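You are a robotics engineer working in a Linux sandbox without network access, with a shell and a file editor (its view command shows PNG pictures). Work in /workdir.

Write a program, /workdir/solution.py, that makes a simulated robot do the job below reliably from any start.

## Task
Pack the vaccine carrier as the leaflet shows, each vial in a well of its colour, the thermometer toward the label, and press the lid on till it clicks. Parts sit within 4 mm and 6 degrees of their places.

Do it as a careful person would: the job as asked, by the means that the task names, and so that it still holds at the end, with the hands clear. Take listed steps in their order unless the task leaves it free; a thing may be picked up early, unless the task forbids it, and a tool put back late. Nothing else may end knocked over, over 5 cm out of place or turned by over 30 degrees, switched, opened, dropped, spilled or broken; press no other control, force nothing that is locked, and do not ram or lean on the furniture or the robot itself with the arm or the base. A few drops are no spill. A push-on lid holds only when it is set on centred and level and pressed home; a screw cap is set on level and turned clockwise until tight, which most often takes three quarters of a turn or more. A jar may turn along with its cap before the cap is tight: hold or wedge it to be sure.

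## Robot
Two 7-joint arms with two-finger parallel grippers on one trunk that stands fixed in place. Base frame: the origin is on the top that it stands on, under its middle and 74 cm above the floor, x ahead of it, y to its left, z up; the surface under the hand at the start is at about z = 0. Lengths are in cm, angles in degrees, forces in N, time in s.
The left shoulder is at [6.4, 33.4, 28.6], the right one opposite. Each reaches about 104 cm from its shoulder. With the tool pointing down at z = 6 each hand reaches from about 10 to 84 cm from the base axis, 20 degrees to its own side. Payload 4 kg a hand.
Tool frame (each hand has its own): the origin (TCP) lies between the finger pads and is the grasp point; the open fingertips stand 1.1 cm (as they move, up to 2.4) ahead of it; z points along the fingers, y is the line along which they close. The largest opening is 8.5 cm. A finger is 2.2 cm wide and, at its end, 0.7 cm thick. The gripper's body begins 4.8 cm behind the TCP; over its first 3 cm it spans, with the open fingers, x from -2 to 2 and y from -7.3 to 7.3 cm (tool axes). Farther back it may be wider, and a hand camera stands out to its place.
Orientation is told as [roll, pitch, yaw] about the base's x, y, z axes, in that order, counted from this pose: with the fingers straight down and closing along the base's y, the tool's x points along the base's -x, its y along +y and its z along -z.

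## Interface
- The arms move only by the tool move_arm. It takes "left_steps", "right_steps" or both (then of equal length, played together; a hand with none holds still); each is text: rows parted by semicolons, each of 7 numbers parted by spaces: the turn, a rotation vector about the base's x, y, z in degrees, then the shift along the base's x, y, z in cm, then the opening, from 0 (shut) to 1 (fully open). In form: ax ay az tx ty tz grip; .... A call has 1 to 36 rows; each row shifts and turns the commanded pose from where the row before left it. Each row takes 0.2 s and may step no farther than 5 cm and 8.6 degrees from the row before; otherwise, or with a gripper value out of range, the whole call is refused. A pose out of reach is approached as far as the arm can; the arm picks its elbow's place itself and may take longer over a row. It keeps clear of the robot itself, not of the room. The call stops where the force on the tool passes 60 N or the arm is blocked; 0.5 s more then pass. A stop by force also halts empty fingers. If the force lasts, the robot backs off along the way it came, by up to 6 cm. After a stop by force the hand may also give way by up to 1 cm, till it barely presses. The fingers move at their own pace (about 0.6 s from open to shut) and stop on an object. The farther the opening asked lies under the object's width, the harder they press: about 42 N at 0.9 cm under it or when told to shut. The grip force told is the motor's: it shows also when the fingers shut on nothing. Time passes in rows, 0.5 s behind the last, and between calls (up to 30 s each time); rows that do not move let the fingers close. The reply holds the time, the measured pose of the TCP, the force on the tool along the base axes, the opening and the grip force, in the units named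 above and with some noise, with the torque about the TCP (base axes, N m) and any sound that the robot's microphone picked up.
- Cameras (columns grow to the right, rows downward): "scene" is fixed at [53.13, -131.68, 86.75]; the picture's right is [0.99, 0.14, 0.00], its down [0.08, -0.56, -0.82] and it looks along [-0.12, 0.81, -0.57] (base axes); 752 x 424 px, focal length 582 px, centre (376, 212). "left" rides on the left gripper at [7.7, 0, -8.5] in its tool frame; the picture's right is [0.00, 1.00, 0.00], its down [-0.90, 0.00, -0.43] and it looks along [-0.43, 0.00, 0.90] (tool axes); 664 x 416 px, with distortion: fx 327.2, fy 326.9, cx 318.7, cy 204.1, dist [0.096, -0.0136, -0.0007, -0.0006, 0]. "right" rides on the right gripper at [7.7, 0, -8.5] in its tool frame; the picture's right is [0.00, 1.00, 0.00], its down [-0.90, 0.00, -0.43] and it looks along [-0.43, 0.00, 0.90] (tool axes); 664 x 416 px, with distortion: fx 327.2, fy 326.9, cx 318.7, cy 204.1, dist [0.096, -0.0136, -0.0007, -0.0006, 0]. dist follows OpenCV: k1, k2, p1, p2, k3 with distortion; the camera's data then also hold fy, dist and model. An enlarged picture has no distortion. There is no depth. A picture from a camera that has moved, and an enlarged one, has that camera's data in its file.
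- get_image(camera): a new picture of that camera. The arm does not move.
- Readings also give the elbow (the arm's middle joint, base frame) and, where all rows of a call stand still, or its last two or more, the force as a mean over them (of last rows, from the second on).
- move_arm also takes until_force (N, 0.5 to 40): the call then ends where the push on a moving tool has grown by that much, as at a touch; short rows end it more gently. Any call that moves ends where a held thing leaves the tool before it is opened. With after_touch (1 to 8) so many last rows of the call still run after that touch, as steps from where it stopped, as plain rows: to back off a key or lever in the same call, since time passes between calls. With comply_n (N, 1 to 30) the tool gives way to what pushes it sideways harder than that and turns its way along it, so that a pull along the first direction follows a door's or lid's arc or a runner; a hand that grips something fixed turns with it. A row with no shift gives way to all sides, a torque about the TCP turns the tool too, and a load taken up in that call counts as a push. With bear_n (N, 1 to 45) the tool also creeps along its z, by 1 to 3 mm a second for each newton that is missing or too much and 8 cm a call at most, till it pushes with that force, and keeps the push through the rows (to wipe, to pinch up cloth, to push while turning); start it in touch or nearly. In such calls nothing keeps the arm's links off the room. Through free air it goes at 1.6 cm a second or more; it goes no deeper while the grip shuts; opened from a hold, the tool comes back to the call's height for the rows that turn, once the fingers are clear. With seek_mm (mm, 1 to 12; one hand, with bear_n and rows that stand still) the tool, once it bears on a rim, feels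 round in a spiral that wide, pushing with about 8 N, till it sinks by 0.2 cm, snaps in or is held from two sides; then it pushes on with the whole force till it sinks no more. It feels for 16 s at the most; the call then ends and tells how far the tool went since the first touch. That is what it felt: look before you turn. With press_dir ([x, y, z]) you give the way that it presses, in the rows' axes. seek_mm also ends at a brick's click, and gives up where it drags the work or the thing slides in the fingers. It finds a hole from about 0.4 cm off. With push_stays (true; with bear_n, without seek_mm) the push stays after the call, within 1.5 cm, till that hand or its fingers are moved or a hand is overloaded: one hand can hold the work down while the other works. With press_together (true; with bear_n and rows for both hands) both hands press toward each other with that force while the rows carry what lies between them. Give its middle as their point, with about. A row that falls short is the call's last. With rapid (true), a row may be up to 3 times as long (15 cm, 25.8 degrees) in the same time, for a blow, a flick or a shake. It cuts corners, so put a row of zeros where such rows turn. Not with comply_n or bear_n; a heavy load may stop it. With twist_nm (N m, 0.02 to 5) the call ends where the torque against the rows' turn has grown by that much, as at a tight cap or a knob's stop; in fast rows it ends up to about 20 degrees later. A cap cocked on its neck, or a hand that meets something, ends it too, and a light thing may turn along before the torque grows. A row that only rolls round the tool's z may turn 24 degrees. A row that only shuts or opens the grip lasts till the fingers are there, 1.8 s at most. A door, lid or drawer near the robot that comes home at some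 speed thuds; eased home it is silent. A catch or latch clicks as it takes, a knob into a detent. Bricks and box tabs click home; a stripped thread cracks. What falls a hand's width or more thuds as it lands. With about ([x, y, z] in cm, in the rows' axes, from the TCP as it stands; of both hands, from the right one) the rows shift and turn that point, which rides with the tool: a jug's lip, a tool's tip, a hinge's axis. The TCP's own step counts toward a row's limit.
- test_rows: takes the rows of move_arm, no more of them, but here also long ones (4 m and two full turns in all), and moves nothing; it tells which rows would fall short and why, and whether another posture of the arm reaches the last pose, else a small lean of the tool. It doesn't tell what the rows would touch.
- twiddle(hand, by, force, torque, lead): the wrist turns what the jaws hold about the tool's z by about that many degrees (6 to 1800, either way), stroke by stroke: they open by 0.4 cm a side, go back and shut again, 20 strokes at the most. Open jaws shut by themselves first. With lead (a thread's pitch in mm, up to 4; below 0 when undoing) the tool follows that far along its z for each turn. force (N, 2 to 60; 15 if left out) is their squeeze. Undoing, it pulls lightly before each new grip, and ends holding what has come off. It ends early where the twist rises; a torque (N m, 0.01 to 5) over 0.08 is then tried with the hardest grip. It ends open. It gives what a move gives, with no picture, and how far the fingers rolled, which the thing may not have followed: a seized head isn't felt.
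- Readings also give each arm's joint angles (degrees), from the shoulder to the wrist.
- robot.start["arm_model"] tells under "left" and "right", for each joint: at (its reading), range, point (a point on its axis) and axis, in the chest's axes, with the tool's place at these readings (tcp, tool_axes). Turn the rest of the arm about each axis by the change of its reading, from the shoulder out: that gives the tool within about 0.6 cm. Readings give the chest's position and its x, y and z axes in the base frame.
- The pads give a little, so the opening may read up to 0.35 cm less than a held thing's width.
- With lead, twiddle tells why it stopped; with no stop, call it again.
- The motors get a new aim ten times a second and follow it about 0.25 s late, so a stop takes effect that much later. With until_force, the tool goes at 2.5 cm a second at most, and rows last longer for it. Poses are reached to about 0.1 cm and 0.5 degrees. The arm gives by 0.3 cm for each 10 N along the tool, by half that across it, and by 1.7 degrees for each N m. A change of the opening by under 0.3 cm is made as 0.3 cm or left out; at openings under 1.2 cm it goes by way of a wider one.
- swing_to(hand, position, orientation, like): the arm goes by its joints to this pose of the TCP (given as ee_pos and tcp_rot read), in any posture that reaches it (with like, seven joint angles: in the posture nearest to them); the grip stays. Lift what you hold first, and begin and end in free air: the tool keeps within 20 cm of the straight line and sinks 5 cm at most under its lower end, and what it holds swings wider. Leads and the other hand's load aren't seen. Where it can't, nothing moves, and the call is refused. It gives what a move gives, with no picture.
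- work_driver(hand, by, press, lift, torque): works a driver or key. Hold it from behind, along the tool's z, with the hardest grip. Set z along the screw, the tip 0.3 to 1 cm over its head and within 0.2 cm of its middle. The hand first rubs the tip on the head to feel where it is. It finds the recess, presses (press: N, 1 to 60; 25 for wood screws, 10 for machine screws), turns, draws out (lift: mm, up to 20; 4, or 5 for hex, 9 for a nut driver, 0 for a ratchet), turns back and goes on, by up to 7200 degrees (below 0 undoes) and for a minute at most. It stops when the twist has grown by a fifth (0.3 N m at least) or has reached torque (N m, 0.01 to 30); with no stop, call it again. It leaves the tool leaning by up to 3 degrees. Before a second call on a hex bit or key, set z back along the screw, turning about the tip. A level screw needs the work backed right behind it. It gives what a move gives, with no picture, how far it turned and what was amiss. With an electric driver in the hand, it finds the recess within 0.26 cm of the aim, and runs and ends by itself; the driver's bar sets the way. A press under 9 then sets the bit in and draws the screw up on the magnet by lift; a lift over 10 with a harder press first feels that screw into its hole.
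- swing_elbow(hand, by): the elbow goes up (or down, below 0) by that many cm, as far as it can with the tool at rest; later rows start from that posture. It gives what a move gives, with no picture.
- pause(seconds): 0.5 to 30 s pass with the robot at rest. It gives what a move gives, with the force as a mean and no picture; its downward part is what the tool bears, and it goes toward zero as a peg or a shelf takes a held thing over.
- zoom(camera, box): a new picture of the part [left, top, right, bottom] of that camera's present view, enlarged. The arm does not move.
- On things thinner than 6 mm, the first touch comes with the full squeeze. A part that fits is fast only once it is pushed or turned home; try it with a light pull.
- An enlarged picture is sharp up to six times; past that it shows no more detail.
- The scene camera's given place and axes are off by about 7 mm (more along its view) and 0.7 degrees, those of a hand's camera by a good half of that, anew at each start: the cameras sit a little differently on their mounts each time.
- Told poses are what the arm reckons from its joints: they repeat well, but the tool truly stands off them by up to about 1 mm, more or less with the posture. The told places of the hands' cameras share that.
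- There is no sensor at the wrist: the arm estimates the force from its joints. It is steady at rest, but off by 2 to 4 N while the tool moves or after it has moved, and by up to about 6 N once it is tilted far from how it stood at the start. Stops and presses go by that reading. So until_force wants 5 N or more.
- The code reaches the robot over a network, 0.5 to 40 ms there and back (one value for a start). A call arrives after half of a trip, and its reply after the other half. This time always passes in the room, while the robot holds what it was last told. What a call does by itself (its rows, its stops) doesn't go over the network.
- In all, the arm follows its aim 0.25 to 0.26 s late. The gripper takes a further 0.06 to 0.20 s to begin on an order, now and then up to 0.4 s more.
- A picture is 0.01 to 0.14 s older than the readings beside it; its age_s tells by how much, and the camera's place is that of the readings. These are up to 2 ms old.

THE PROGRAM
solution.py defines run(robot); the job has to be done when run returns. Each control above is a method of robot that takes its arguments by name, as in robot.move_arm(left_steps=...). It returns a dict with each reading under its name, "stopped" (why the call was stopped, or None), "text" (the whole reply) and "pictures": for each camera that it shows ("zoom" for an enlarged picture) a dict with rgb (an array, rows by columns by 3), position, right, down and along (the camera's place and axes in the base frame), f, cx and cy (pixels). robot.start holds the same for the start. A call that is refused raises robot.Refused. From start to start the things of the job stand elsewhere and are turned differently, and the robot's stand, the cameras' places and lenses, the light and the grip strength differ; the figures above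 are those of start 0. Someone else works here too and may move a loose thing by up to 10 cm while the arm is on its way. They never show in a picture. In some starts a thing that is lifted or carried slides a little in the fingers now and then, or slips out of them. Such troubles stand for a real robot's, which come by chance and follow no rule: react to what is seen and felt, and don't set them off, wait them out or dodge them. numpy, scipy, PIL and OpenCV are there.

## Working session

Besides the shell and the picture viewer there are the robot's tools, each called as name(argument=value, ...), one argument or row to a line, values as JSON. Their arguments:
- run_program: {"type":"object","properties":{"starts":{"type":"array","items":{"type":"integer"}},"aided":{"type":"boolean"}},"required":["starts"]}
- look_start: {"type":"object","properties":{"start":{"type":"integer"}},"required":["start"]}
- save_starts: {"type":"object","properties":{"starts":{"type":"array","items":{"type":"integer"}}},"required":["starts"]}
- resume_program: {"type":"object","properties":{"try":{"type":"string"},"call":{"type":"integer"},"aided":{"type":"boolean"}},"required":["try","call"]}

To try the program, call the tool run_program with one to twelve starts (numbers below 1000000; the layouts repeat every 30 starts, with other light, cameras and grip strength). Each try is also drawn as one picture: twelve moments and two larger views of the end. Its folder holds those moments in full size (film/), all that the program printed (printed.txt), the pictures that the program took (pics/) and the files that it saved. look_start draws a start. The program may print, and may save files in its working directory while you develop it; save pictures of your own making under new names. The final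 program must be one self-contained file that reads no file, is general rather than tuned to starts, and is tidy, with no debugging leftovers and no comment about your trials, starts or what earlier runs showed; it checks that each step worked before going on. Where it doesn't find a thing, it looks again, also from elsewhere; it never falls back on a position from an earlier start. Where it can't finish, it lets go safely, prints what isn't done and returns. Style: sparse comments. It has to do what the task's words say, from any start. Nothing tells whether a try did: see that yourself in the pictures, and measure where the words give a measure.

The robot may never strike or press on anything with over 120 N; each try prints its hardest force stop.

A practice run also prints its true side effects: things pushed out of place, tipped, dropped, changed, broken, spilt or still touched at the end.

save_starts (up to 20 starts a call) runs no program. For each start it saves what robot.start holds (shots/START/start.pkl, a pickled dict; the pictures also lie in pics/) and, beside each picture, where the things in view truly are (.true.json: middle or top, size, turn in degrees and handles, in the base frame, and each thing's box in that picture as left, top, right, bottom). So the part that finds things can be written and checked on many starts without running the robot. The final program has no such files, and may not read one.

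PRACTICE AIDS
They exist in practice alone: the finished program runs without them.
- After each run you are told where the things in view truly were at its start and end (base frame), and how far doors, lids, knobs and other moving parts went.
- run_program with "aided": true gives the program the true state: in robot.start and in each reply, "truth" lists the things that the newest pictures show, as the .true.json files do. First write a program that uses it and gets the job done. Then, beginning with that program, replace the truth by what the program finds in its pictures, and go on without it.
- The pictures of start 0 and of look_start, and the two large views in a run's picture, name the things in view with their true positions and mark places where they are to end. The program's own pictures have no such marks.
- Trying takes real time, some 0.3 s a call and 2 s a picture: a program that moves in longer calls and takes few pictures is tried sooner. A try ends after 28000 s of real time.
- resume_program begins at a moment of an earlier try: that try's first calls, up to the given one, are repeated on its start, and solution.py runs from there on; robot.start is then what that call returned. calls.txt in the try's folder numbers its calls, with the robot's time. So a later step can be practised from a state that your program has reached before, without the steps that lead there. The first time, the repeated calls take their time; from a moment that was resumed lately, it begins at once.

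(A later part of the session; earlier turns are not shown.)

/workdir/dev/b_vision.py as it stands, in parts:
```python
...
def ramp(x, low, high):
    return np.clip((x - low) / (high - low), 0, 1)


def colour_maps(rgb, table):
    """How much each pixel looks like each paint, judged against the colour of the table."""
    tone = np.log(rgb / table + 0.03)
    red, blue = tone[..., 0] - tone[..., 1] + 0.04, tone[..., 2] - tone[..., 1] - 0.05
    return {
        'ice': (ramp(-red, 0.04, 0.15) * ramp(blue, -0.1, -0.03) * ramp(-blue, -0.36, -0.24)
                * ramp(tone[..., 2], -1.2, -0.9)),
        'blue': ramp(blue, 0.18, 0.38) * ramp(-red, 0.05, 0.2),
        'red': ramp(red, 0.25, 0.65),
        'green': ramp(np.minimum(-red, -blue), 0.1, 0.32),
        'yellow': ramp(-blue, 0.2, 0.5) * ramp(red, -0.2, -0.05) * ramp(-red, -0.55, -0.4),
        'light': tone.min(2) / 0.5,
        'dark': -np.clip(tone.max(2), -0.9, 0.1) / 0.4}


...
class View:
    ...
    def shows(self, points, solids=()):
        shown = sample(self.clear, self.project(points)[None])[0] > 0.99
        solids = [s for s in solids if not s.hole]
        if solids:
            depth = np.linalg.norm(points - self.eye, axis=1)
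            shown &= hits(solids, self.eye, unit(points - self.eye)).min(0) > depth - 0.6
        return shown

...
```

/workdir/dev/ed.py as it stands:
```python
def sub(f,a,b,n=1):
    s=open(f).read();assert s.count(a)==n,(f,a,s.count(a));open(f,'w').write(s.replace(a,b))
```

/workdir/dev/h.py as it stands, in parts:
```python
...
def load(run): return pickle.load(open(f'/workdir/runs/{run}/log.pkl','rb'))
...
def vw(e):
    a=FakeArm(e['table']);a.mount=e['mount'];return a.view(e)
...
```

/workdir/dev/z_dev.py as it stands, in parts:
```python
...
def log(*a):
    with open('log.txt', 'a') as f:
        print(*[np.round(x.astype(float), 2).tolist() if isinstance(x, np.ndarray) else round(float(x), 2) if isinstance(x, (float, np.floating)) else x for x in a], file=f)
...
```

```bash
cd /workdir/dev; cat h.py t56.py t65.py t66.py z_dev.py; cat ../runs/065_start130/log.txt | head -60; ls ../runs/065_start130 ../runs/065_start130/pics
```

```text
import os,pickle,types
log=lambda *a:None
class Refused(Exception): pass
for f in('a_core','b_vision','c_things','d_table','e_plan'): exec(compile(open(f'/workdir/dev/{f}.py').read(),f,'exec'))
from mont import mont
def load(run): return pickle.load(open(f'/workdir/runs/{run}/log.pkl','rb'))
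def tpose(t): return shift(*t['centre'][:2],t['foot_top_z'][0])@turn(z=t['yaw'])
class FakeArm:
    def __init__(s,table): s.mount=np.eye(4);s.calibrated=True;s.table_colour=table
    def view(s,e):
        if 'pose' not in e:
            r=e['read'];T=shift(*r[e['cam']+'_ee_pos']);T[:3,:3]=Rotation.from_euler('xyz',r[e['cam']+'_tcp_rot'],degrees=True).as_matrix();e['pose']=T@DOWN;e['width']=r[e['cam']+'_grip_width']
        s.lens=e.get('lens',getattr(s,'lens',inv(e['pose'])@camera_pose(e['pic'])))
        if 'png' in e: e['pic']['rgb']=cv2.imdecode(e['png'],1)
        s.pose=e['pose'];s.width=e['width'];v=View(e['pic'],s);v.e=e;return v
def fake(L,cam='right'):
    a=FakeArm(np.median([np.median(e['pic']['rgb'][:240].reshape(-1,3),0) for e in L if e['cam']==cam and e['tag'] in('survey','carrier')],0).astype(np.float32));return a
def draw(v,shapes,solids=(),zoom=1,reach=.1,crop=None):
    im=v.raw[...,::-1].copy();m=v.clear<.5;im[m]=im[m]//2+np.array([60,0,60],np.uint8)
    im=cv2.resize(im,None,fx=zoom,fy=zoom,interpolation=cv2.INTER_CUBIC)
    E=v.edges(shapes,solids,reach)
    if len(E):
        uv=(v.project(E[:,:3])+.5)*zoom
        for p,ok,g in zip(uv,agreeing(E),E[:,6]): cv2.circle(im,(int(p[0]),int(p[1])),1,(0,255,0) if ok else (0,0,255) if np.isnan(g) else (0,255,255),-1)
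        if crop:
            c=((uv.min(0)+uv.max(0))/2).astype(int);h=int(max((uv.max(0)-uv.min(0)).max()/2+10,crop/2))
            im=cv2.resize(cv2.getRectSubPix(im,(2*h,2*h),(float(c[0]),float(c[1]))),(crop,crop),interpolation=cv2.INTER_AREA)
    elif crop: im=cv2.resize(im,(crop,crop))
    return im
SH={'ice pack':PACK,'vial insert':INSERT,'vaccine vial':vial('red'),'diluent vial':vial('green'),'thermometer':THERMOMETER,'foam pad':FOAM,'carrier lid':LID,'vaccine carrier':CARRIER}
def snapshot(path):
    src=open('/workdir/dev/f_job.py').read();exec(compile(src,'f_job','exec'),globals())
    d={'robot':None,**{k:v for k,v in globals().items() if isinstance(v,(Kind,type))}};d.update({f'seat{i}{j}':s for i,st in enumerate(STEPS) for j,s in enumerate(st)})
    class U(pickle.Unpickler):
        def persistent_load(s,k): return d[k]
    return U(open(f'/workdir/runs/{path}.pkl','rb')).load()
def vw(e):
    a=FakeArm(e['table']);a.mount=e['mount'];return a.view(e)
def resting_place(tb,arm,th,in_hand,shunned=()): return next((P for P in resting_places(tb,arm,th,in_hand,shunned) if arm.sign*arm.posture(entry(P@inv(in_hand)))[0]<100),th.pose)
from h import *
import sys
L=load(sys.argv[1]);ims=[]
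for i in map(int,sys.argv[2:]):
    im=cv2.imdecode(L[i]['png'],1)[...,::-1].copy();im=(255*(im/255.)**.6).astype(np.uint8);cv2.putText(im,f"{i} {L[i]['tag']}",(5,20),0,.7,(0,0,255),2);ims.append(im)
while len(ims)%2: ims.append(ims[0]*0)
cv2.imwrite('/tmp/v.png',np.vstack([np.hstack(ims[k:k+2]) for k in range(0,len(ims),2)]))
from h import *
import sys
L=load(sys.argv[1]);ims=[]
for i in map(int,sys.argv[3:]):
    v=vw(L[i]);print(L[i]['table']);ims.append(np.hstack([v.raw[...,::-1],np.dstack([np.clip(v.paint[sys.argv[2]],0,1)*255]*3).astype(np.uint8)]))
cv2.imwrite('/tmp/v.png',np.vstack(ims))
from h import *
import glob,re
L=load('065_start130')
P=[(46.9,-26.2,.4,43),(51,-30.5,.4,43),(55.2,-34.9,.4,43),(65.8,-45.6,0,-8)]
for i in range(0,13):
    v=vw(L[i]);o=[]
    for x,y,z,a in P:
        p=carry(shift(x,y,z)@turn(z=a),[[u,0,9.53] for u in(-4,-3,-2,2,3,4)]);s=v.shows(p)
        if s.sum()>3:o.append(np.median(sample(v.rgb,v.project(p[s])[None])[0],0).round().astype(int).tolist())
    print(i,commonest(v.rgb[:280:4,::4].reshape(-1,3)).round(),o)
T=[]
for d in sorted(glob.glob('/workdir/runs/0[456]*')):
    try: f=sorted(glob.glob(d+'/pics/*right.png'))[1]
    except: continue
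    im=cv2.imread(f)[...,::-1].astype(np.float32);c=commonest(im[:280:4,::4].reshape(-1,3));T.append((int(c.max()),d.split('_')[-1][5:],round(float((im.max(2)>252).mean()),2)))
print(sorted(set(T))[::-1][:25]);print(sorted(set(T))[:10])

import pickle, time, traceback, sys, io
LOG = []
CALLS = [0]
def log(*a):
    with open('log.txt', 'a') as f:
        print(*[np.round(x.astype(float), 2).tolist() if isinstance(x, np.ndarray) else round(float(x), 2) if isinstance(x, (float, np.floating)) else x for x in a], file=f)
def err(kind, pose):
    ts = [t for t in LOG[-1]['truth'] or [] if kind.name in t['name'] and 'rack' not in t['name']]
    if not ts: return ''
    c = carry(pose, [0, 0, kind.height / 2]); t = min(ts, key=lambda t: np.linalg.norm(c - t['centre']))
    return 'e' + str((c - t['centre']).round(2).tolist() + [round(float(wrap(heading(pose[:3, 0]) - t['yaw'], kind.period)), 1)] * (kind.period > 15)).replace(' ', '')
def _look(self):
    reply = self.robot.get_image(camera=self.side)
    pic = dict(reply['pictures'][self.side]); pic['rgb'] = None
    tag = sys._getframe(1).f_code.co_name
    LOG.append(dict(tag=tag, cam=self.side, pic=pic, png=cv2.imencode('.png', reply['pictures'][self.side]['rgb'])[1], truth=reply.get('truth'), pose=self.pose.copy(), width=self.width, lens=self.lens, mount=self.mount.copy(), table=self.table_colour))
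    log('  #%d' % (len(LOG) - 1), tag, 'cpu', time.process_time(), 'call', CALLS[0], self.joints[:3].round())
    v = View(reply['pictures'][self.side], self); v.truth = reply.get('truth'); v.entry = LOG[-1]
    return v
Arm.look = _look
class Counted:
    def __init__(s, r): s._r = r; s.start = r.start; s.Refused = r.Refused
    def __getattr__(s, n):
        def f(**k):
            CALLS[0] += 1; r = getattr(s._r, n)(**k); s.last = r; return r
        return f
def _named(robot):
    d = {'robot': robot, **{k: v for k, v in globals().items() if isinstance(v, Kind) or isinstance(v, type) and v.__module__ == __name__}}
    d.update({f'seat{i}{j}': s for i, st in enumerate(STEPS) for j, s in enumerate(st)}); return d
def snap(job):
    ids = {id(v): k for k, v in _named(job.arm.robot).items()}
    class P(pickle.Pickler):
        def persistent_id(s, o): return ids.get(id(o))
    P(open(f'job{CALLS[0]}.pkl', 'wb')).dump(job); log('-- snapshot', CALLS[0])
def unsnap(robot, path):
    d = _named(robot)
    class U(pickle.Unpickler):
        def persistent_load(s, k): return d[k]
    return U(open(path, 'rb')).load()
if 'Job' in globals():
    _advance = Job.advance
    def advance(self, seats):
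        snap(self); _advance(self, seats)
    Job.advance = advance
_run = run
def run(robot):
    robot = Counted(robot)
    if 'fresh' in globals().get('RESUME', ''):
        robot.start['arm_model'] = {s: {'point': [[0, 0, 0], [6.4, y, 0.05]]} for s, y in (('left', 33.4), ('right', -33.4))}
        robot.start.update(robot.pause(seconds=0.5)); robot.start['pictures'] = {s: robot.get_image(camera=s)['pictures'][s] for s in ('left', 'right')}
        Job.get_ready = lambda s: None; CALLS[0] += int(RESUME.split('fresh')[-1][:-4])
    elif 'RESUME' in globals():
        job = unsnap(robot, RESUME); CALLS[0] = int(RESUME.split('job')[-1][:-4]); job.get_ready = lambda: None
        for arm in job.arms: arm.__dict__.setdefault('failed_grasps', [])
        globals().get('tweak', lambda job: 0)(job)
        def make(cls, robot): return job
        Job.__new__ = make; Job.__init__ = lambda s, r: None
        del job.get_ready; Job.get_ready = lambda s: None
    try: _run(robot)
    except Exception:
        log(traceback.format_exc()); raise
    finally: pickle.dump(LOG, open('log.pkl', 'wb'))
   short 3.11 0.28 [54.03, -4.1, 38.9] [54.14, -4.27, 42.0] [37.0, 52.0, -3.0, 10.0, 3.0, 118.0, 142.0] 0
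  #0 views_from cpu 0.49 call 11 [17.0, -5.0, -6.0]
  #1 views_from cpu 0.57 call 13 [-1.0, -5.0, 14.0]
  #2 views_from cpu 0.65 call 15 [-1.0, -5.0, 13.0]
  #3 views_from cpu 0.72 call 17 [10.0, -5.0, 1.0]
  #4 views_from cpu 0.8 call 19 [21.0, -5.0, -12.0]
  #5 views_from cpu 0.88 call 21 [34.0, -6.0, -27.0]
  #6 views_from cpu 0.95 call 23 [34.0, -6.0, -27.0]
  #7 views_from cpu 1.54 call 25 [-15.0, -18.0, 11.0]
  #8 views_from cpu 1.61 call 27 [-2.0, 9.0, 5.0]
  #9 views_from cpu 1.69 call 29 [23.0, 21.0, -19.0]
  #10 views_from cpu 1.76 call 31 [33.0, -6.0, -37.0]
  #11 views_from cpu 1.83 call 33 [-2.0, -4.0, -36.0]
  #12 views_from cpu 1.91 call 35 [3.0, -3.0, -12.0]
calibrated right [27.92, -21.65, -0.0] 0.91 [-0.2, 0.36, -0.12] [0.43, -0.22, 0.48]
label [0.0, 0.0, 0.0, 0.15]
   found lid [35.29, 8.48, 4.6] 0.0 0.61 5
   found vial insert [10.36, -11.58, 3.6] 0.0 0.64 9
   found foam pad [39.78, -53.17, 1.65] 0.0 0.75 6
   found thermometer [13.96, 7.46, 3.4] 0.0 0.57 4
   found vaccine vial [16.46, -0.41, 2.5] 0.0 0.83 7
   found vaccine vial [42.84, -17.0, 2.5] 0.0 0.74 10
   found diluent vial [16.16, 14.41, 2.5] 0.0 0.61 3
   found diluent vial [56.48, -0.35, 2.5] 0.0 0.56 3
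  #13 views_from cpu 43.2 call 39 [2.0, -5.0, -6.0]
  #14 views_from cpu 43.25 call 41 [-16.0, -5.0, 13.0]
  #15 views_from cpu 43.31 call 43 [-16.0, -5.0, 13.0]
  #16 views_from cpu 43.36 call 45 [-5.0, -5.0, 1.0]
  #17 views_from cpu 43.42 call 47 [6.0, -5.0, -11.0]
  #18 views_from cpu 43.47 call 49 [20.0, -5.0, -26.0]
  #19 views_from cpu 43.53 call 51 [20.0, -5.0, -26.0]
   found lid [35.3, 8.48, 4.6] 0.0 0.66 7
   found vial insert [10.38, -11.56, 3.6] 0.0 0.64 12
   found foam pad [39.89, -53.04, 1.65] 0.0 0.72 10
   found thermometer [13.97, 7.45, 3.4] 0.0 0.58 7
   found vaccine vial [16.47, -0.39, 2.5] 0.0 0.82 10
   found vaccine vial [42.85, -16.97, 2.5] 0.0 0.72 14
   found diluent vial [56.54, -0.33, 2.5] 0.0 0.6 5
   found diluent vial [16.14, 14.42, 2.5] 0.0 0.62 4
  #20 views_from cpu 81.73 call 57 [58.0, 14.0, -29.0]
  #21 views_from cpu 81.81 call 60 [57.0, 34.0, 24.0]
  #22 views_from cpu 81.89 call 62 [55.0, 43.0, -22.0]
  #23 views_from cpu 81.96 call 64 [84.0, 42.0, 26.0]
calibrated left [27.85, -21.61, -0.0] 0.92 [0.09, -0.32, 0.22] [-0.31, -0.22, 0.24]
  #24 views_from cpu 82.21 call 68 [52.0, -5.0, -2.0]
  #25 views_from cpu 82.27 call 70 [60.0, -5.0, -12.0]
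  #26 views_from cpu 82.33 call 72 [44.0, -5.0, 2.0]
  #27 views_from cpu 82.38 call 74 [37.0, -5.0, 7.0]
   found lid [35.27, 8.48, 4.6] 0.0 0.73 11
   found vial insert [10.36, -11.57, 3.6] 0.0 0.66 16
   found foam pad [39.86, -53.02, 1.65] 0.0 0.73 10
   found thermometer [13.91, 7.48, 3.4] 0.0 0.58 11
   found vaccine vial [16.48, -0.4, 2.5] 0.0 0.75 13
   found vaccine vial [42.85, -16.98, 2.5] 0.0 0.71 16
   found diluent vial [16.09, 14.42, 2.5] 0.0 0.66 8
   found diluent vial [56.53, -0.33, 2.5] 0.0 0.62 7
stock [('lid', 35.3, 8.5, 4.6, 0), ('vial', 10.4, -11.6, 3.6, 0), ('foam', 39.9, -53.0, 1.6, 0), ('ther', 13.9, 7.5, 3.4, 0), ('vacc', 16.5, -0.4, 2.5, 0), ('vacc', 42.9, -17.0, 2.5, 0), ('dilu', 16.1, 14.4, 2.5, 0), ('dilu', 56.5, -0.3, 2.5, 0)] 1 0
-- snapshot 74
SETBACK no ice pack is to be seen 
  #28 work cpu 121.75 call 75 [37.0, -5.0, 7.0]
../runs/065_start130:
calls.txt
film
film.png
job1009.pkl
job123.pkl
job181.pkl
job238.pkl
job287.pkl
job336.pkl
job385.pkl
job440.pkl
job494.pkl
job543.pkl
job592.pkl
job641.pkl
job690.pkl
job739.pkl
job74.pkl
job797.pkl
job854.pkl
job903.pkl
job952.pkl
log.pkl
log.txt
pics
printed.txt
solution.py

../runs/065_start130/pics:
000_left.json
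000_left.png
000_right.json
000_right.png
000_scene.json
000_scene.png
014_right.json
014_right.png
017_right.json
017_right.png
019_right.json
019_right.png
021_right.json
021_right.png
024_right.json
024_right.png
026_right.json
026_right.png
028_right.json
028_right.png
031_right.json
031_right.png
033_right.json
033_right.png
036_right.json
036_right.png
038_right.json
038_right.png
041_right.json
041_right.png
044_right.json
044_right.png
049_right.json
049_right.png
051_right.json
051_right.png
054_right.json
054_right.png
056_right.json
056_right.png
058_right.json
058_right.png
061_right.json
061_right.png
063_right.json
063_right.png
071_left.json
071_left.png
075_left.json
075_left.png
077_left.json
077_left.png
080_left.json
080_left.png
084_left.json
084_left.png
086_left.json
086_left.png
088_left.json
088_left.png
091_left.json
091_left.png
092_left.json
092_left.png
099_right.json
099_right.png
1002_left.json
1002_left.png
1004_left.json
1004_left.png
1006_left.json
1006_left.png
1008_left.json
1008_left.png
1009_left.json
1009_left.png
1015_right.json
1015_right.png
1017_right.json
1017_right.png
1019_right.json
1019_right.png
1021_right.json
1021_right.png
1023_right.json
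1023_right.png
1025_right.json
1025_right.png
1027_right.json
1027_right.png
1029_right.json
1029_right.png
102_right.json
102_right.png
1031_right.json
1031_right.png
1033_right.json
1033_right.png
1036_right.json
1036_right.png
1038_right.json
1038_right.png
1042_right.json
1042_right.png
1044_right.json
1044_right.png
1046_right.json
1046_right.png
1048_right.json
1048_right.png
104_right.json
104_right.png
1050_right.json
1050_right.png
1052_right.json
1052_right.png
1054_right.json
1054_right.png
1060_left.json
1060_left.png
1062_left.json
1062_left.png
1064_left.json
1064_left.png
1066_left.json
1066_left.png
1067_left.json
1067_left.png
106_right.json
106_right.png
108_right.json
108_right.png
110_right.json
110_right.png
112_right.json
112_right.png
115_right.json
115_right.png
120_right.json
120_right.png
122_right.json
122_right.png
124_right.json
124_right.png
126_right.json
126_right.png
128_right.json
128_right.png
131_right.json
131_right.png
133_right.json
133_right.png
140_left.json
140_left.png
142_left.json
142_left.png
144_left.json
144_left.png
146_left.json
146_left.png
147_left.json
147_left.png
154_right.json
154_right.png
156_right.json
156_right.png
158_right.json
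158_right.png
160_right.json
160_right.png
162_right.json
162_right.png
165_right.json
165_right.png
167_right.json
167_right.png
169_right.json
169_right.png
172_right.json
172_right.png
174_right.json
174_right.png
176_right.json
176_right.png
178_right.json
178_right.png
184_right.json
184_right.png
186_right.json
186_right.png
188_right.json
188_right.png
190_right.json
190_right.png
192_right.json
192_right.png
194_right.json
194_right.png
196_right.json
196_right.png
203_left.json
203_left.png
205_left.json
205_left.png
207_left.json
207_left.png
209_left.json
209_left.png
210_left.json
210_left.png
217_right.json
217_right.png
219_right.json
219_right.png
221_right.json
221_right.png
223_right.json
223_right.png
225_right.json
225_right.png
227_right.json
227_right.png
229_right.json
229_right.png
231_right.json
231_right.png
234_right.json
234_right.png
236_right.json
236_right.png
238_right.json
238_right.png
240_right.json
240_right.png
245_right.json
245_right.png
247_right.json
247_right.png
249_right.json
249_right.png
251_right.json
251_right.png
253_right.json
253_right.png
255_right.json
255_right.png
257_right.json
257_right.png
264_left.json
264_left.png
266_left.json
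266_left.png
268_left.json
268_left.png
270_left.json
270_left.png
271_left.json
271_left.png
278_right.json
278_right.png
280_right.json
280_right.png
282_right.json
282_right.png
284_right.json
284_right.png
286_right.json
286_right.png
288_right.json
288_right.png
290_right.json
290_right.png
292_right.json
292_right.png
297_right.json
297_right.png
299_right.json
299_right.png
301_right.json
301_right.png
303_right.json
303_right.png
305_right.json
305_right.png
307_right.json
307_right.png
309_right.json
309_right.png
316_left.json
316_left.png
318_left.json
318_left.png
320_left.json
320_left.png
322_left.json
322_left.png
323_left.json
323_left.png
330_right.json
330_right.png
332_right.json
332_right.png
334_right.json
334_right.png
336_right.json
336_right.png
338_right.json
338_right.png
340_right.json
340_right.png
342_right.json
342_right.png
344_right.json
344_right.png
349_right.json
349_right.png
351_right.json
351_right.png
353_right.json
353_right.png
355_right.json
355_right.png
357_right.json
357_right.png
359_right.json
359_right.png
361_right.json
361_right.png
367_left.json
367_left.png
369_left.json
369_left.png
371_left.json
371_left.png
374_left.json
374_left.png
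375_left.json
375_left.png
381_right.json
381_right.png
383_right.json
383_right.png
385_right.json
385_right.png
387_right.json
387_right.png
389_right.json
389_right.png
392_right.json
392_right.png
394_right.json
394_right.png
396_right.json
396_right.png
400_right.json
400_right.png
402_right.json
402_right.png
404_right.json
404_right.png
406_right.json
406_right.png
408_right.json
408_right.png
410_right.json
410_right.png
412_right.json
412_right.png
419_left.json
419_left.png
421_left.json
421_left.png
423_left.json
423_left.png
425_left.json
425_left.png
426_left.json
426_left.png
432_right.json
432_right.png
435_right.json
435_right.png
437_right.json
437_right.png
439_right.json
439_right.png
441_right.json
441_right.png
443_right.json
443_right.png
445_right.json
445_right.png
447_right.json
447_right.png
449_right.json
449_right.png
451_right.json
451_right.png
453_right.json
453_right.png
458_right.json
458_right.png
460_right.json
460_right.png
462_right.json
462_right.png
464_right.json
464_right.png
466_right.json
466_right.png
468_right.json
468_right.png
470_right.json
470_right.png
476_left.json
476_left.png
478_left.json
478_left.png
480_left.json
480_left.png
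483_left.json
483_left.png
484_left.json
484_left.png
490_right.json
490_right.png
492_right.json
492_right.png
494_right.json
494_right.png
496_right.json
496_right.png
498_right.json
498_right.png
500_right.json
500_right.png
502_right.json
502_right.png
504_right.json
504_right.png
507_right.json
507_right.png
510_right.json
510_right.png
514_right.json
514_right.png
516_right.json
516_right.png
518_right.json
518_right.png
520_right.json
520_right.png
522_right.json
522_right.png
524_right.json
524_right.png
526_right.json
526_right.png
533_left.json
533_left.png
535_left.json
535_left.png
537_left.json
537_left.png
539_left.json
539_left.png
540_left.json
540_left.png
546_right.json
546_right.png
548_right.json
548_right.png
550_right.json
550_right.png
552_right.json
552_right.png
554_right.json
554_right.png
556_right.json
556_right.png
558_right.json
558_right.png
560_right.json
560_right.png
565_right.json
565_right.png
567_right.json
567_right.png
569_right.json
569_right.png
571_right.json
571_right.png
573_right.json
573_right.png
575_right.json
575_right.png
577_right.json
577_right.png
583_left.json
583_left.png
585_left.json
585_left.png
587_left.json
587_left.png
589_left.json
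589_left.png
590_left.json
590_left.png
597_right.json
597_right.png
599_right.json
599_right.png
601_right.json
601_right.png
603_right.json
603_right.png
605_right.json
605_right.png
607_right.json
607_right.png
609_right.json
609_right.png
611_right.json
611_right.png
615_right.json
615_right.png
617_right.json
617_right.png
619_right.json
619_right.png
621_right.json
621_right.png
623_right.json
623_right.png
625_right.json
625_right.png
627_right.json
627_right.png
634_left.json
634_left.png
636_left.json
636_left.png
638_left.json
638_left.png
640_left.json
640_left.png
641_left.json
641_left.png
647_right.json
647_right.png
649_right.json
649_right.png
651_right.json
651_right.png
653_right.json
653_right.png
655_right.json
655_right.png
657_right.json
657_right.png
659_right.json
659_right.png
661_right.json
661_right.png
666_right.json
666_right.png
668_right.json
668_right.png
670_right.json
670_right.png
672_right.json
672_right.png
674_right.json
674_right.png
676_right.json
676_right.png
678_right.json
678_right.png
684_left.json
684_left.png
686_left.json
686_left.png
688_left.json
688_left.png
690_left.json
690_left.png
691_left.json
691_left.png
697_right.json
697_right.png
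700_right.json
700_right.png
702_right.json
702_right.png
704_right.json
704_right.png
706_right.json
706_right.png
708_right.json
708_right.png
710_right.json
710_right.png
712_right.json
712_right.png
716_right.json
716_right.png
718_right.json
718_right.png
720_right.json
720_right.png
722_right.json
722_right.png
724_right.json
724_right.png
726_right.json
726_right.png
728_right.json
728_right.png
734_left.json
734_left.png
736_left.json
736_left.png
738_left.json
738_left.png
740_left.json
740_left.png
741_left.json
741_left.png
748_right.json
748_right.png
750_right.json
750_right.png
752_right.json
752_right.png
754_right.json
754_right.png
756_right.json
756_right.png
758_right.json
758_right.png
760_right.json
760_right.png
762_right.json
762_right.png
766_right.json
766_right.png
768_right.json
768_right.png
770_right.json
770_right.png
772_right.json
772_right.png
774_right.json
774_right.png
776_right.json
776_right.png
778_right.json
778_right.png
784_left.json
784_left.png
786_left.json
786_left.png
788_left.json
788_left.png
790_left.json
790_left.png
791_left.json
791_left.png
798_right.json
798_right.png
800_right.json
800_right.png
802_right.json
802_right.png
804_right.json
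804_right.png
806_right.json
806_right.png
808_right.json
808_right.png
810_right.json
810_right.png
812_right.json
812_right.png
814_right.json
814_right.png
816_right.json
816_right.png
818_right.json
818_right.png
820_right.json
820_right.png
825_right.json
825_right.png
827_right.json
827_right.png
829_right.json
829_right.png
831_right.json
831_right.png
833_right.json
833_right.png
835_right.json
835_right.png
837_right.json
837_right.png
844_left.json
844_left.png
846_left.json
846_left.png
848_left.json
848_left.png
850_left.json
850_left.png
851_left.json
851_left.png
857_right.json
857_right.png
859_right.json
859_right.png
861_right.json
861_right.png
863_right.json
863_right.png
865_right.json
865_right.png
867_right.json
867_right.png
869_right.json
869_right.png
871_right.json
871_right.png
873_right.json
873_right.png
875_right.json
875_right.png
877_right.json
877_right.png
879_right.json
879_right.png
884_right.json
884_right.png
886_right.json
886_right.png
888_right.json
888_right.png
890_right.json
890_right.png
892_right.json
892_right.png
894_right.json
894_right.png
896_right.json
896_right.png
902_left.json
902_left.png
904_left.json
904_left.png
906_left.json
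906_left.png
908_left.json
908_left.png
909_left.json
909_left.png
915_right.json
915_right.png
917_right.json
917_right.png
919_right.json
919_right.png
921_right.json
921_right.png
923_right.json
923_right.png
925_right.json
925_right.png
927_right.json
927_right.png
929_right.json
929_right.png
934_right.json
934_right.png
936_right.json
936_right.png
938_right.json
938_right.png
940_right.json
940_right.png
942_right.json
942_right.png
944_right.json
944_right.png
946_right.json
946_right.png
952_left.json
952_left.png
954_left.json
954_left.png
956_left.json
956_left.png
958_left.json
958_left.png
959_left.json
959_left.png
965_right.json
965_right.png
967_right.json
967_right.png
969_right.json
969_right.png
971_right.json
971_right.png
973_right.json
973_right.png
975_right.json
975_right.png
977_right.json
977_right.png
979_right.json
979_right.png
984_right.json
984_right.png
986_right.json
986_right.png
988_right.json
988_right.png
990_right.json
990_right.png
992_right.json
992_right.png
994_right.json
994_right.png
996_right.json
996_right.png
```

```bash
cd /workdir/dev; python3 t65.py 065_start130 ice 1 2 3; python3 t66.py | head -14
```

```text
[252.04335 241.97597 221.11786]
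[252.04335 241.97597 221.11786]
[252.04335 241.97597 221.11786]
0 [252. 242. 221.] [[252, 254, 254], [254, 254, 254], [254, 254, 254]]
1 [249. 236. 214.] [[239, 254, 254], [243, 255, 254], [244, 254, 254]]
2 [253. 252. 228.] [[248, 254, 254], [254, 254, 254]]
3 [245. 244. 230.] [[235, 254, 254], [239, 254, 254], [251, 254, 254]]
4 [254. 254. 253.] []
5 [193. 184. 168.] []
6 [239. 227. 207.] [[254, 254, 254], [255, 254, 255]]
7 [211. 201. 182.] [[252, 255, 255], [255, 254, 254], [255, 255, 254]]
8 [254. 253. 241.] [[254, 254, 254], [254, 255, 254]]
9 [248. 237. 216.] [[254, 254, 254], [254, 254, 253], [254, 254, 254]]
10 [201. 192. 176.] [[250, 254, 254], [252, 255, 254], [253, 254, 254], [253, 255, 254]]
11 [200. 189. 171.] [[221, 255, 254]]
12 [213. 202. 184.] []
[(252, '130', 0.25), (216, '112', 0.05), (206, '5', 0.01), (188, '88', 0.07), (186, '83', 0.05), (180, '118', 0.06), (178, '137', 0.01), (175, '42', 0.07), (175, '124', 0.02), (175, '113', 0.01), (173, '123', 0.05), (172, '41', 0.06), (172, '134', 0.0), (171, '34', 0.0), (170, '5', 0.01), (170, '126', 0.0), (168, '1', 0.0), (166, '132', 0.0), (165, '73', 0.02), (165, '61', 0.0), (165, '32', 0.0), (165, '110', 0.01), (164, '70', 0.0), (163, '117', 0.0), (163, '115', 0.01)]
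```

View /tmp/v.png

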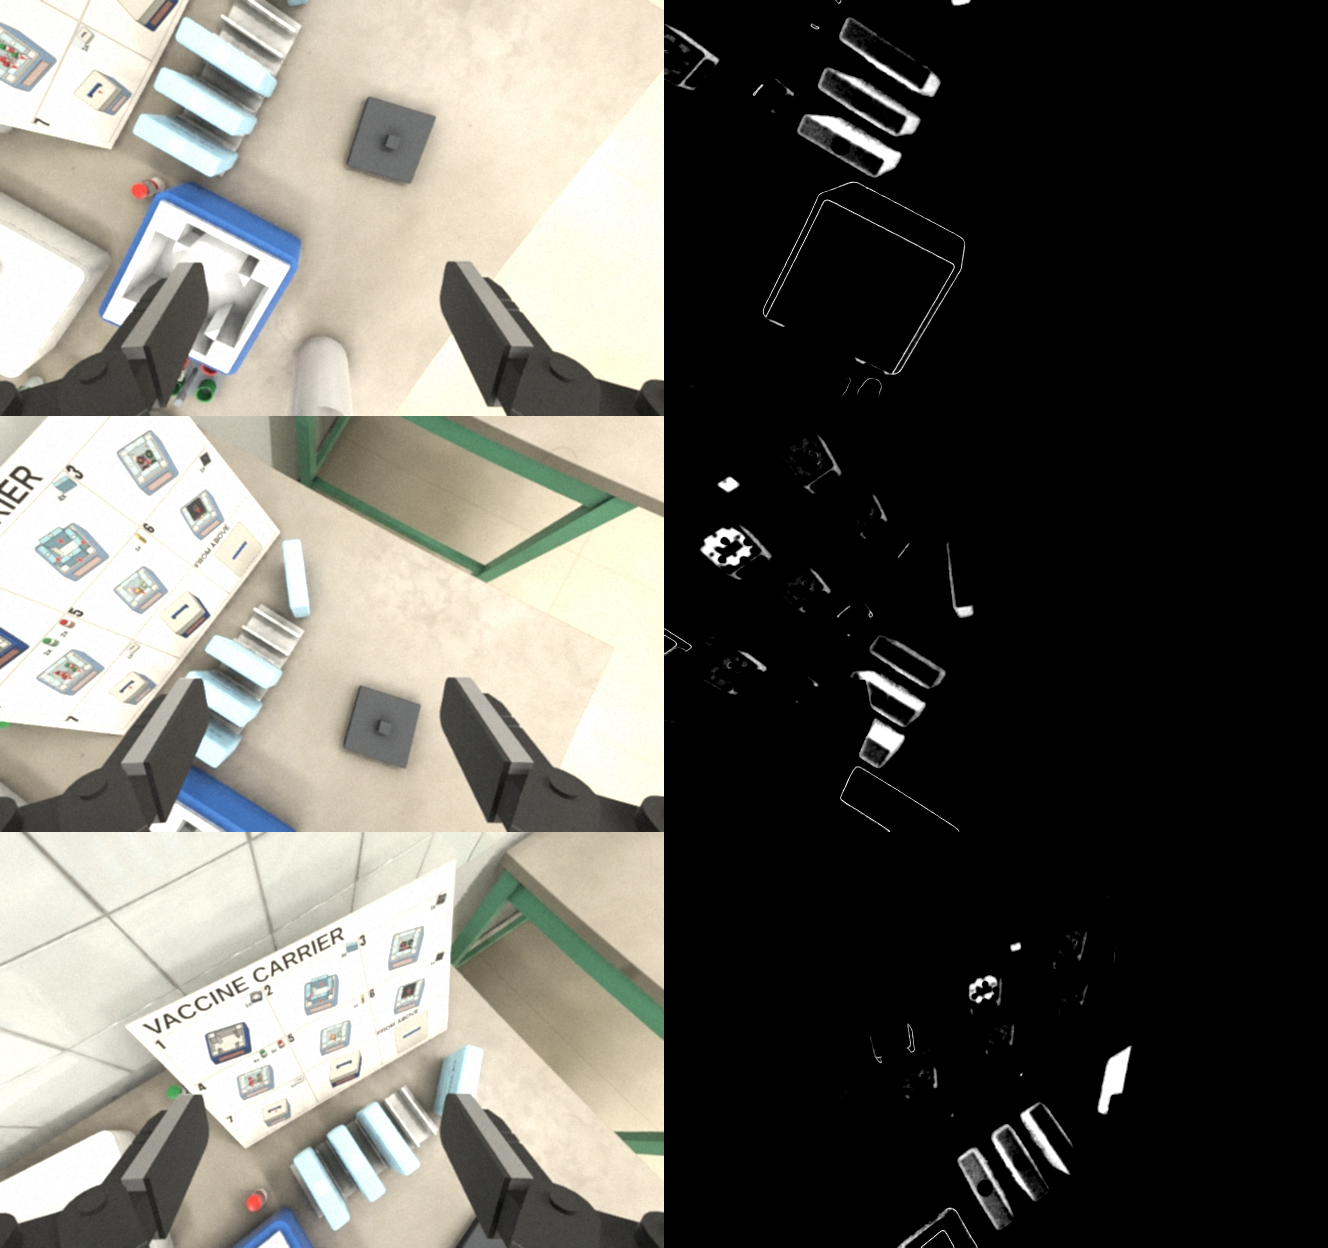

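```bash
cd /workdir/dev; mkdir -p bak6; cp a_core.py b_vision.py c_things.py d_table.py e_plan.py f_job.py bak6/
cat > t67.py <<'E'
from h import *
import sys
L=load(sys.argv[1]);ims=[]
for i in map(int,sys.argv[2:]):
    v=vw(L[i]);ice=v.paint['ice']
    glare=(v.rgb[...,1:].min(2)>245).astype(np.uint8)
    n,lab=cv2.connectedComponents(glare)
    rim=glare>cv2.erode(glare,np.ones((3,3),np.uint8))
    share=np.bincount(lab[rim],ice[rim],n)/np.maximum(np.bincount(lab[rim],None,n),1)
    area=np.bincount(lab.ravel())
    print(i,[(int(area[k]),round(float(share[k]),2)) for k in range(1,n) if area[k]>150])
    m=np.dstack([share[lab],np.clip(ice,0,1),glare*0.4])
    ims.append(np.hstack([v.raw[...,::-1],(m*255).astype(np.uint8)]))
cv2.imwrite('/tmp/v.png',np.vstack(ims))
E
python3 t67.py 065_start130 1 8 12 21
```

```text
1 [(2479, 0.0), (357, 0.0), (1265, 0.0), (2448, 0.5), (5991, 0.0), (2139, 0.65), (1836, 0.63), (4731, 0.0), (355, 0.0), (4446, 0.0), (7630, 0.0), (1262, 0.0), (407, 0.0)]
8 [(14500, 0.0), (2492, 0.44), (22278, 0.0), (3124, 0.44), (190, 0.0), (8885, 0.0), (3144, 0.0), (8633, 0.0), (5729, 0.0), (980, 0.0), (450, 0.0)]
12 [(6076, 0.0), (18092, 0.0), (314, 0.0), (6368, 0.0), (406, 0.0), (15081, 0.0), (760, 0.45), (336, 0.26), (866, 0.0), (228, 0.0), (1001, 0.45)]
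21 [(14608, 0.0), (2365, 0.38), (1993, 0.46), (1911, 0.45), (5660, 0.0), (258, 0.0)]
```

View /tmp/v.png

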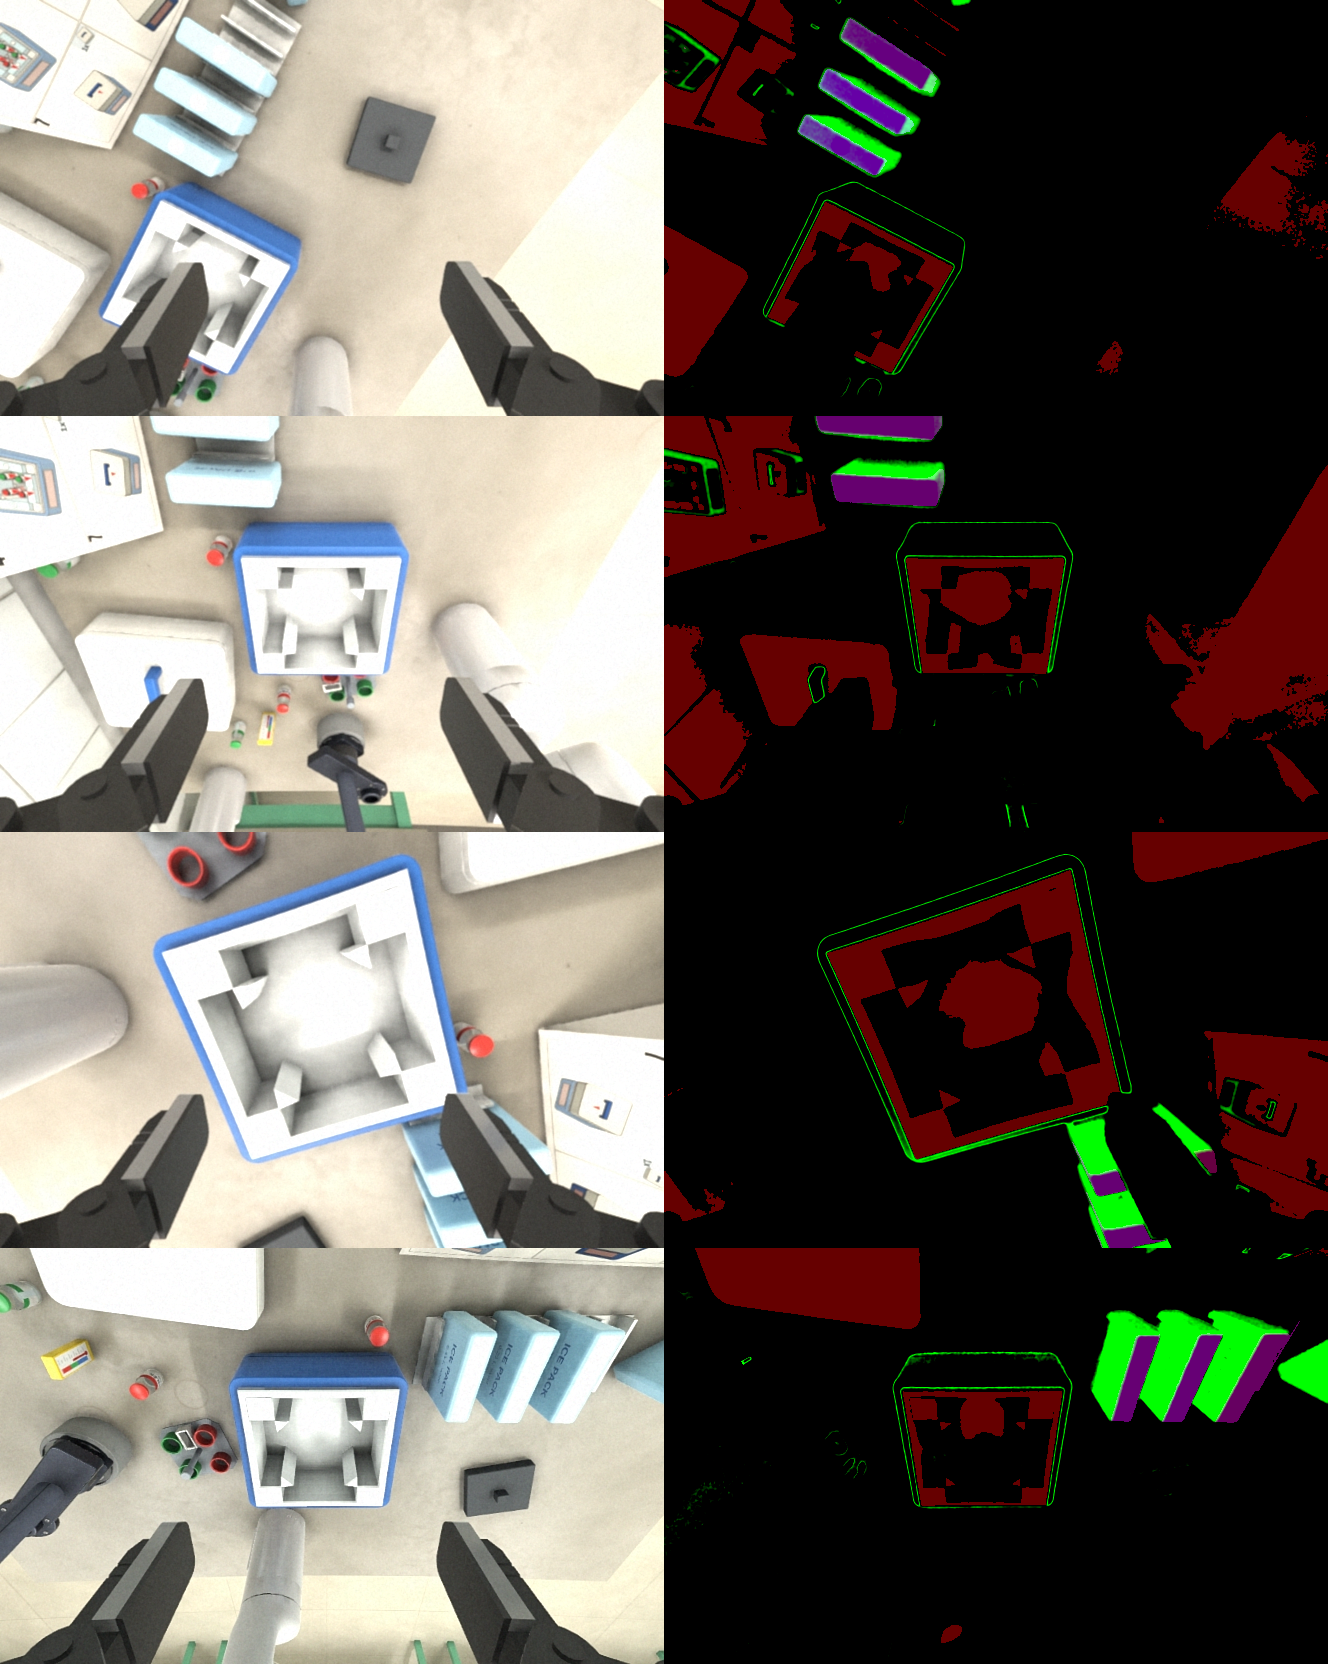

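```bash
cd /workdir/dev; cat > /tmp/e.py <<'E'
from ed import sub
sub('b_vision.py','''def colour_maps(rgb, table):
    """How much each pixel looks like each paint, judged against the colour of the table."""
    tone = np.log(rgb / table + 0.03)
    red, blue = tone[..., 0] - tone[..., 1] + 0.04, tone[..., 2] - tone[..., 1] - 0.05
    return {
        'ice': (ramp(-red, 0.04, 0.15) * ramp(blue, -0.1, -0.03) * ramp(-blue, -0.36, -0.24)
                * ramp(tone[..., 2], -1.2, -0.9)),
''','''def through_glare(paint, rgb):
    """A patch that is overexposed to white is taken to have the paint that its border shows."""
    glare = (rgb[..., 1:].min(2) > 245).astype(np.uint8)
    count, patches = cv2.connectedComponents(glare)
    border = glare > cv2.erode(glare, np.ones((3, 3), np.uint8))
    share = np.bincount(patches[border], paint[border], count) / (np.bincount(patches[border], None, count) + 1)
    return np.maximum(paint, ramp(share, 0.1, 0.25).astype(np.float32)[patches])


def colour_maps(rgb, table):
    """How much each pixel looks like each paint, judged against the colour of the table."""
    tone = np.log(rgb / table + 0.03)
    red, blue = tone[..., 0] - tone[..., 1] + 0.04, tone[..., 2] - tone[..., 1] - 0.05
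    ice = ramp(-red, 0.04, 0.15) * ramp(blue, -0.1, -0.03) * ramp(-blue, -0.36, -0.24) * ramp(tone[..., 2], -1.2, -0.9)
    return {
        'ice': through_glare(ice, rgb),
''')
E
PYTHONPATH=. python3 /tmp/e.py; python3 build.py; cat ed.py build.py sm.py
```

```text
1922 lines
def sub(f,a,b,n=1):
    s=open(f).read();assert s.count(a)==n,(f,a,s.count(a));open(f,'w').write(s.replace(a,b))
import sys,re
final='--final' in sys.argv
names=[a for a in sys.argv[1:] if not a.startswith('-')] or ['d_table','e_plan','f_job']
res=[a[2:] for a in sys.argv[1:] if a.startswith('-r')]   # -r041_start7/job210
parts=['a_core','b_vision','c_things']+names+([] if final else ['z_dev'])
s=''.join(open(f'/workdir/dev/{p}.py').read() for p in parts)
if res: s+=f"RESUME='/workdir/runs/{res[0]}.pkl'\n"
if '-s' in sys.argv: s+='def _stop(self,*a):\n    for s in self.open_seats: s.clear()\nJob.pack=_stop\n'
if final: s=''.join(l for l in s.splitlines(True) if not l.rstrip().endswith('#D'))
compile(s,'solution','exec')
open('/workdir/solution.py','w').write(s);print(len(s.splitlines()),'lines')
# summary of logs: sm.py NNN
import sys,glob,re
for d in sorted(glob.glob(f'/workdir/runs/{sys.argv[1]}_*'),key=lambda d:int(d.split('start')[-1])):
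    L=open(d+'/log.txt').read().splitlines();out=[];cur='';n=0;last=''
    for l in L:
        if l.startswith('  #'): last=l.split()[0]
        if l.startswith('== plan'):
            cur=l[8:13].strip();n=0
            if ' left ' in l or 'STAGE' in l: out.append(cur+(':L' if ' left ' in l else '')+(':stage' if 'STAGE' in l else ''))
        if l.startswith('   in hand'):
            n+=1
            if n>1: out.append(f'{cur}:retry{last}')
        if l.startswith('SETBACK'): out.append(f'[{l[8:70]} {last}]')
        if l.startswith('   dropped'): out.append(l[3:70])
        if l.startswith('Traceback'): out.append('CRASH '+L[-2])
        if l.startswith('   press') and ('False' in l): out.append('nosnap')
        m=re.search(r'TRUE e\[(.*)\]',l)
        if m:
            v=[float(x) for x in m[1].split(',')]
            if (v[0]**2+v[1]**2)**.5>.3 or abs(v[2])>.25 or (len(v)>3 and abs(v[3])>3): out.append(f'{cur}:OFF{v}')
    print(d.split('start')[-1],' '.join(out))
```

run_program(
  starts=[130,112],
  aided=true,
)

```text
start 130: the program ran to its end; ended at 4196 s after 1441 calls; force stops 0; side effects: none; picture: runs/066_start130/film.png
truly, at the start (base frame, cm): ice pack middle [46.9, -26.2, 5.2], turned 43.0 degrees; ice pack middle [51.0, -30.5, 5.2], turned 43.0 degrees; ice pack middle [55.2, -34.9, 5.2], turned 43.0 degrees; ice pack middle [65.8, -45.6, 4.8], turned -8.0 degrees; vial insert middle [10.4, -11.6, 3.6], turned 150.0 degrees; vaccine vial middle [42.8, -16.9, 2.5], turned 141.0 degrees; vaccine vial middle [16.5, -0.5, 2.5], turned 38.0 degrees; diluent vial middle [16.0, 14.3, 2.5], turned -124.0 degrees; diluent vial middle [56.4, -0.3, 2.5], turned 152.0 degrees; thermometer middle [13.8, 7.4, 3.4],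 turned 42.0 degrees; foam pad middle [39.9, -52.9, 1.7], turned 58.0 degrees; carrier lid middle [35.2, 8.5, 4.6], turned -51.0 degrees; leaflet middle [70.4, -22.8, 13.3], turned -50.0 degrees; vaccine carrier middle [27.9, -21.6, 4.9], turned -45.0 degrees; ice pack rack middle [53.1, -32.7, 1.3], turned -47.0 degrees
truly, at the end (base frame, cm): ice pack middle [32.8, -16.7, 6.8], turned 135.0 degrees; ice pack middle [49.2, -34.4, 7.4], turned 75.0 degrees; ice pack middle [32.7, -26.4, 6.8], turned -135.0 degrees; ice pack middle [60.4, -46.4, 6.2], turned 114.0 degrees; vial insert middle [10.4, -11.6, 3.6], turned 150.0 degrees; vaccine vial middle [42.8, -16.9, 2.5], turned 141.0 degrees; vaccine vial middle [16.5, -0.5, 2.5], turned 38.0 degrees; diluent vial middle [16.0, 14.3, 2.5], turned -124.0 degrees; diluent vial middle [56.4, -0.3, 2.5], turned 152.0 degrees; thermometer middle [13.8, 7.4, 3.4], turned 42.0 degrees; foam pad middle [39.9, -52.9, 1.7], turned 58.0 degrees; carrier lid middle [35.2, 8.5, 4.6], turned -51.0 degrees; leaflet middle [70.4, -22.8, 13.3], turned -50.0 degrees; ice pack rack middle [53.1, -32.7, 1.3], turned -47.0 degrees; vaccine carrier middle [27.9, -21.6, 4.9], turned -45.0 degrees
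Setback: the ice pack does not sit in its place.
Setback: the ice pack does not go into its place.
Setback: the ice pack does not go into its place.
Setback: the ice pack cannot be reached.
Setback: the ice pack cannot be reached.
Setback: the ice pack cannot be reached.
Setback: the ice pack cannot be reached.
Setback: the ice pack cannot be reached.
Setback: the ice pack cannot be reached.
Setback: the ice pack cannot be reached.
Setback: the ice pack cannot be reached.
Setback: the ice pack cannot be reached.
Setback: the ice pack cannot be reached.
Setback: the ice pack cannot be reached.
Setback: the ice pack cannot be reached.
Setback: the ice pack cannot be reached.
Setback: the ice pack cannot be reached.
Setback: the ice pack cannot be reached.
Setback: the ice pack cannot be reached.
Setback: the ice pack cannot be reached.
Setback: the ice pack cannot be reached.
Setback: the ice pack cannot be reached.
Setback: the ice pack cannot be reached.
Setback: the ice pack cannot be reached.
Setback: the ice pack cannot be reached.
Setback: the ice pack cannot be reached.
Giving up. Not packed: ice pack, ice pack, vial insert, vaccine vial, vaccine vial, diluent vial, diluent vial, thermometer, foam pad, lid

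start 112: the program ran to its end; ended at 819 s after 471 calls; force stops 0; side effects: none; picture: runs/066_start112/film.png
truly, at the start (base frame, cm): ice pack middle [48.6, 0.5, 4.8], turned -121.0 degrees; ice pack middle [54.6, -21.3, 5.2], turned 40.0 degrees; ice pack middle [67.4, -26.6, 4.8], turned -49.0 degrees; ice pack middle [50.8, -38.3, 4.8], turned -6.0 degrees; vial insert middle [14.1, 1.6, 3.6], turned -50.0 degrees; vaccine vial middle [23.5, -25.5, 2.5], turned 100.0 degrees; vaccine vial middle [58.5, 10.9, 2.5], turned 28.0 degrees; diluent vial middle [9.7, -18.4, 2.5], turned -124.0 degrees; diluent vial middle [23.7, 7.2, 2.5], turned 35.0 degrees; thermometer middle [19.4, 12.3, 3.4], turned -4.0 degrees; foam pad middle [40.9, -29.1, 1.7], turned -102.0 degrees; carrier lid middle [37.3, 17.8, 4.6], turned 130.0 degrees; ice pack rack middle [56.5, -23.6, 1.3], turned -50.0 degrees; vaccine carrier middle [31.5, -11.0, 4.9], turned -45.0 degrees; leaflet middle [73.6, -11.6, 13.3], turned -51.0 degrees
truly, at the end (base frame, cm): ice pack middle [26.7, -6.1, 6.8], turned -135.0 degrees; ice pack middle [36.4, -15.8, 6.8], turned 45.0 degrees; ice pack middle [36.3, -6.3, 6.8], turned -45.0 degrees; ice pack middle [26.7, -15.7, 6.8], turned 135.0 degrees; vial insert middle [31.6, -11.0, 5.6], turned -44.0 degrees; vaccine vial middle [31.6, -7.1, 4.9], turned -139.0 degrees; vaccine vial middle [27.8, -11.0, 4.9], turned -123.0 degrees; diluent vial middle [35.4, -10.9, 4.9], turned -17.0 degrees; diluent vial middle [31.7, -14.7, 4.9], turned -10.0 degrees; thermometer middle [29.5, -13.2, 5.8], turned 45.0 degrees; foam pad middle [31.6, -11.0, 11.4], turned -45.0 degrees; carrier lid middle [31.5, -11.0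, 13.3], turned -45.0 degrees; vaccine carrier middle [31.5, -11.0, 4.9], turned -45.0 degrees; ice pack rack middle [56.5, -23.6, 1.3], turned -50.0 degrees
Setback: the vial insert is not where it was.
The carrier is packed and its lid has clicked shut.
```

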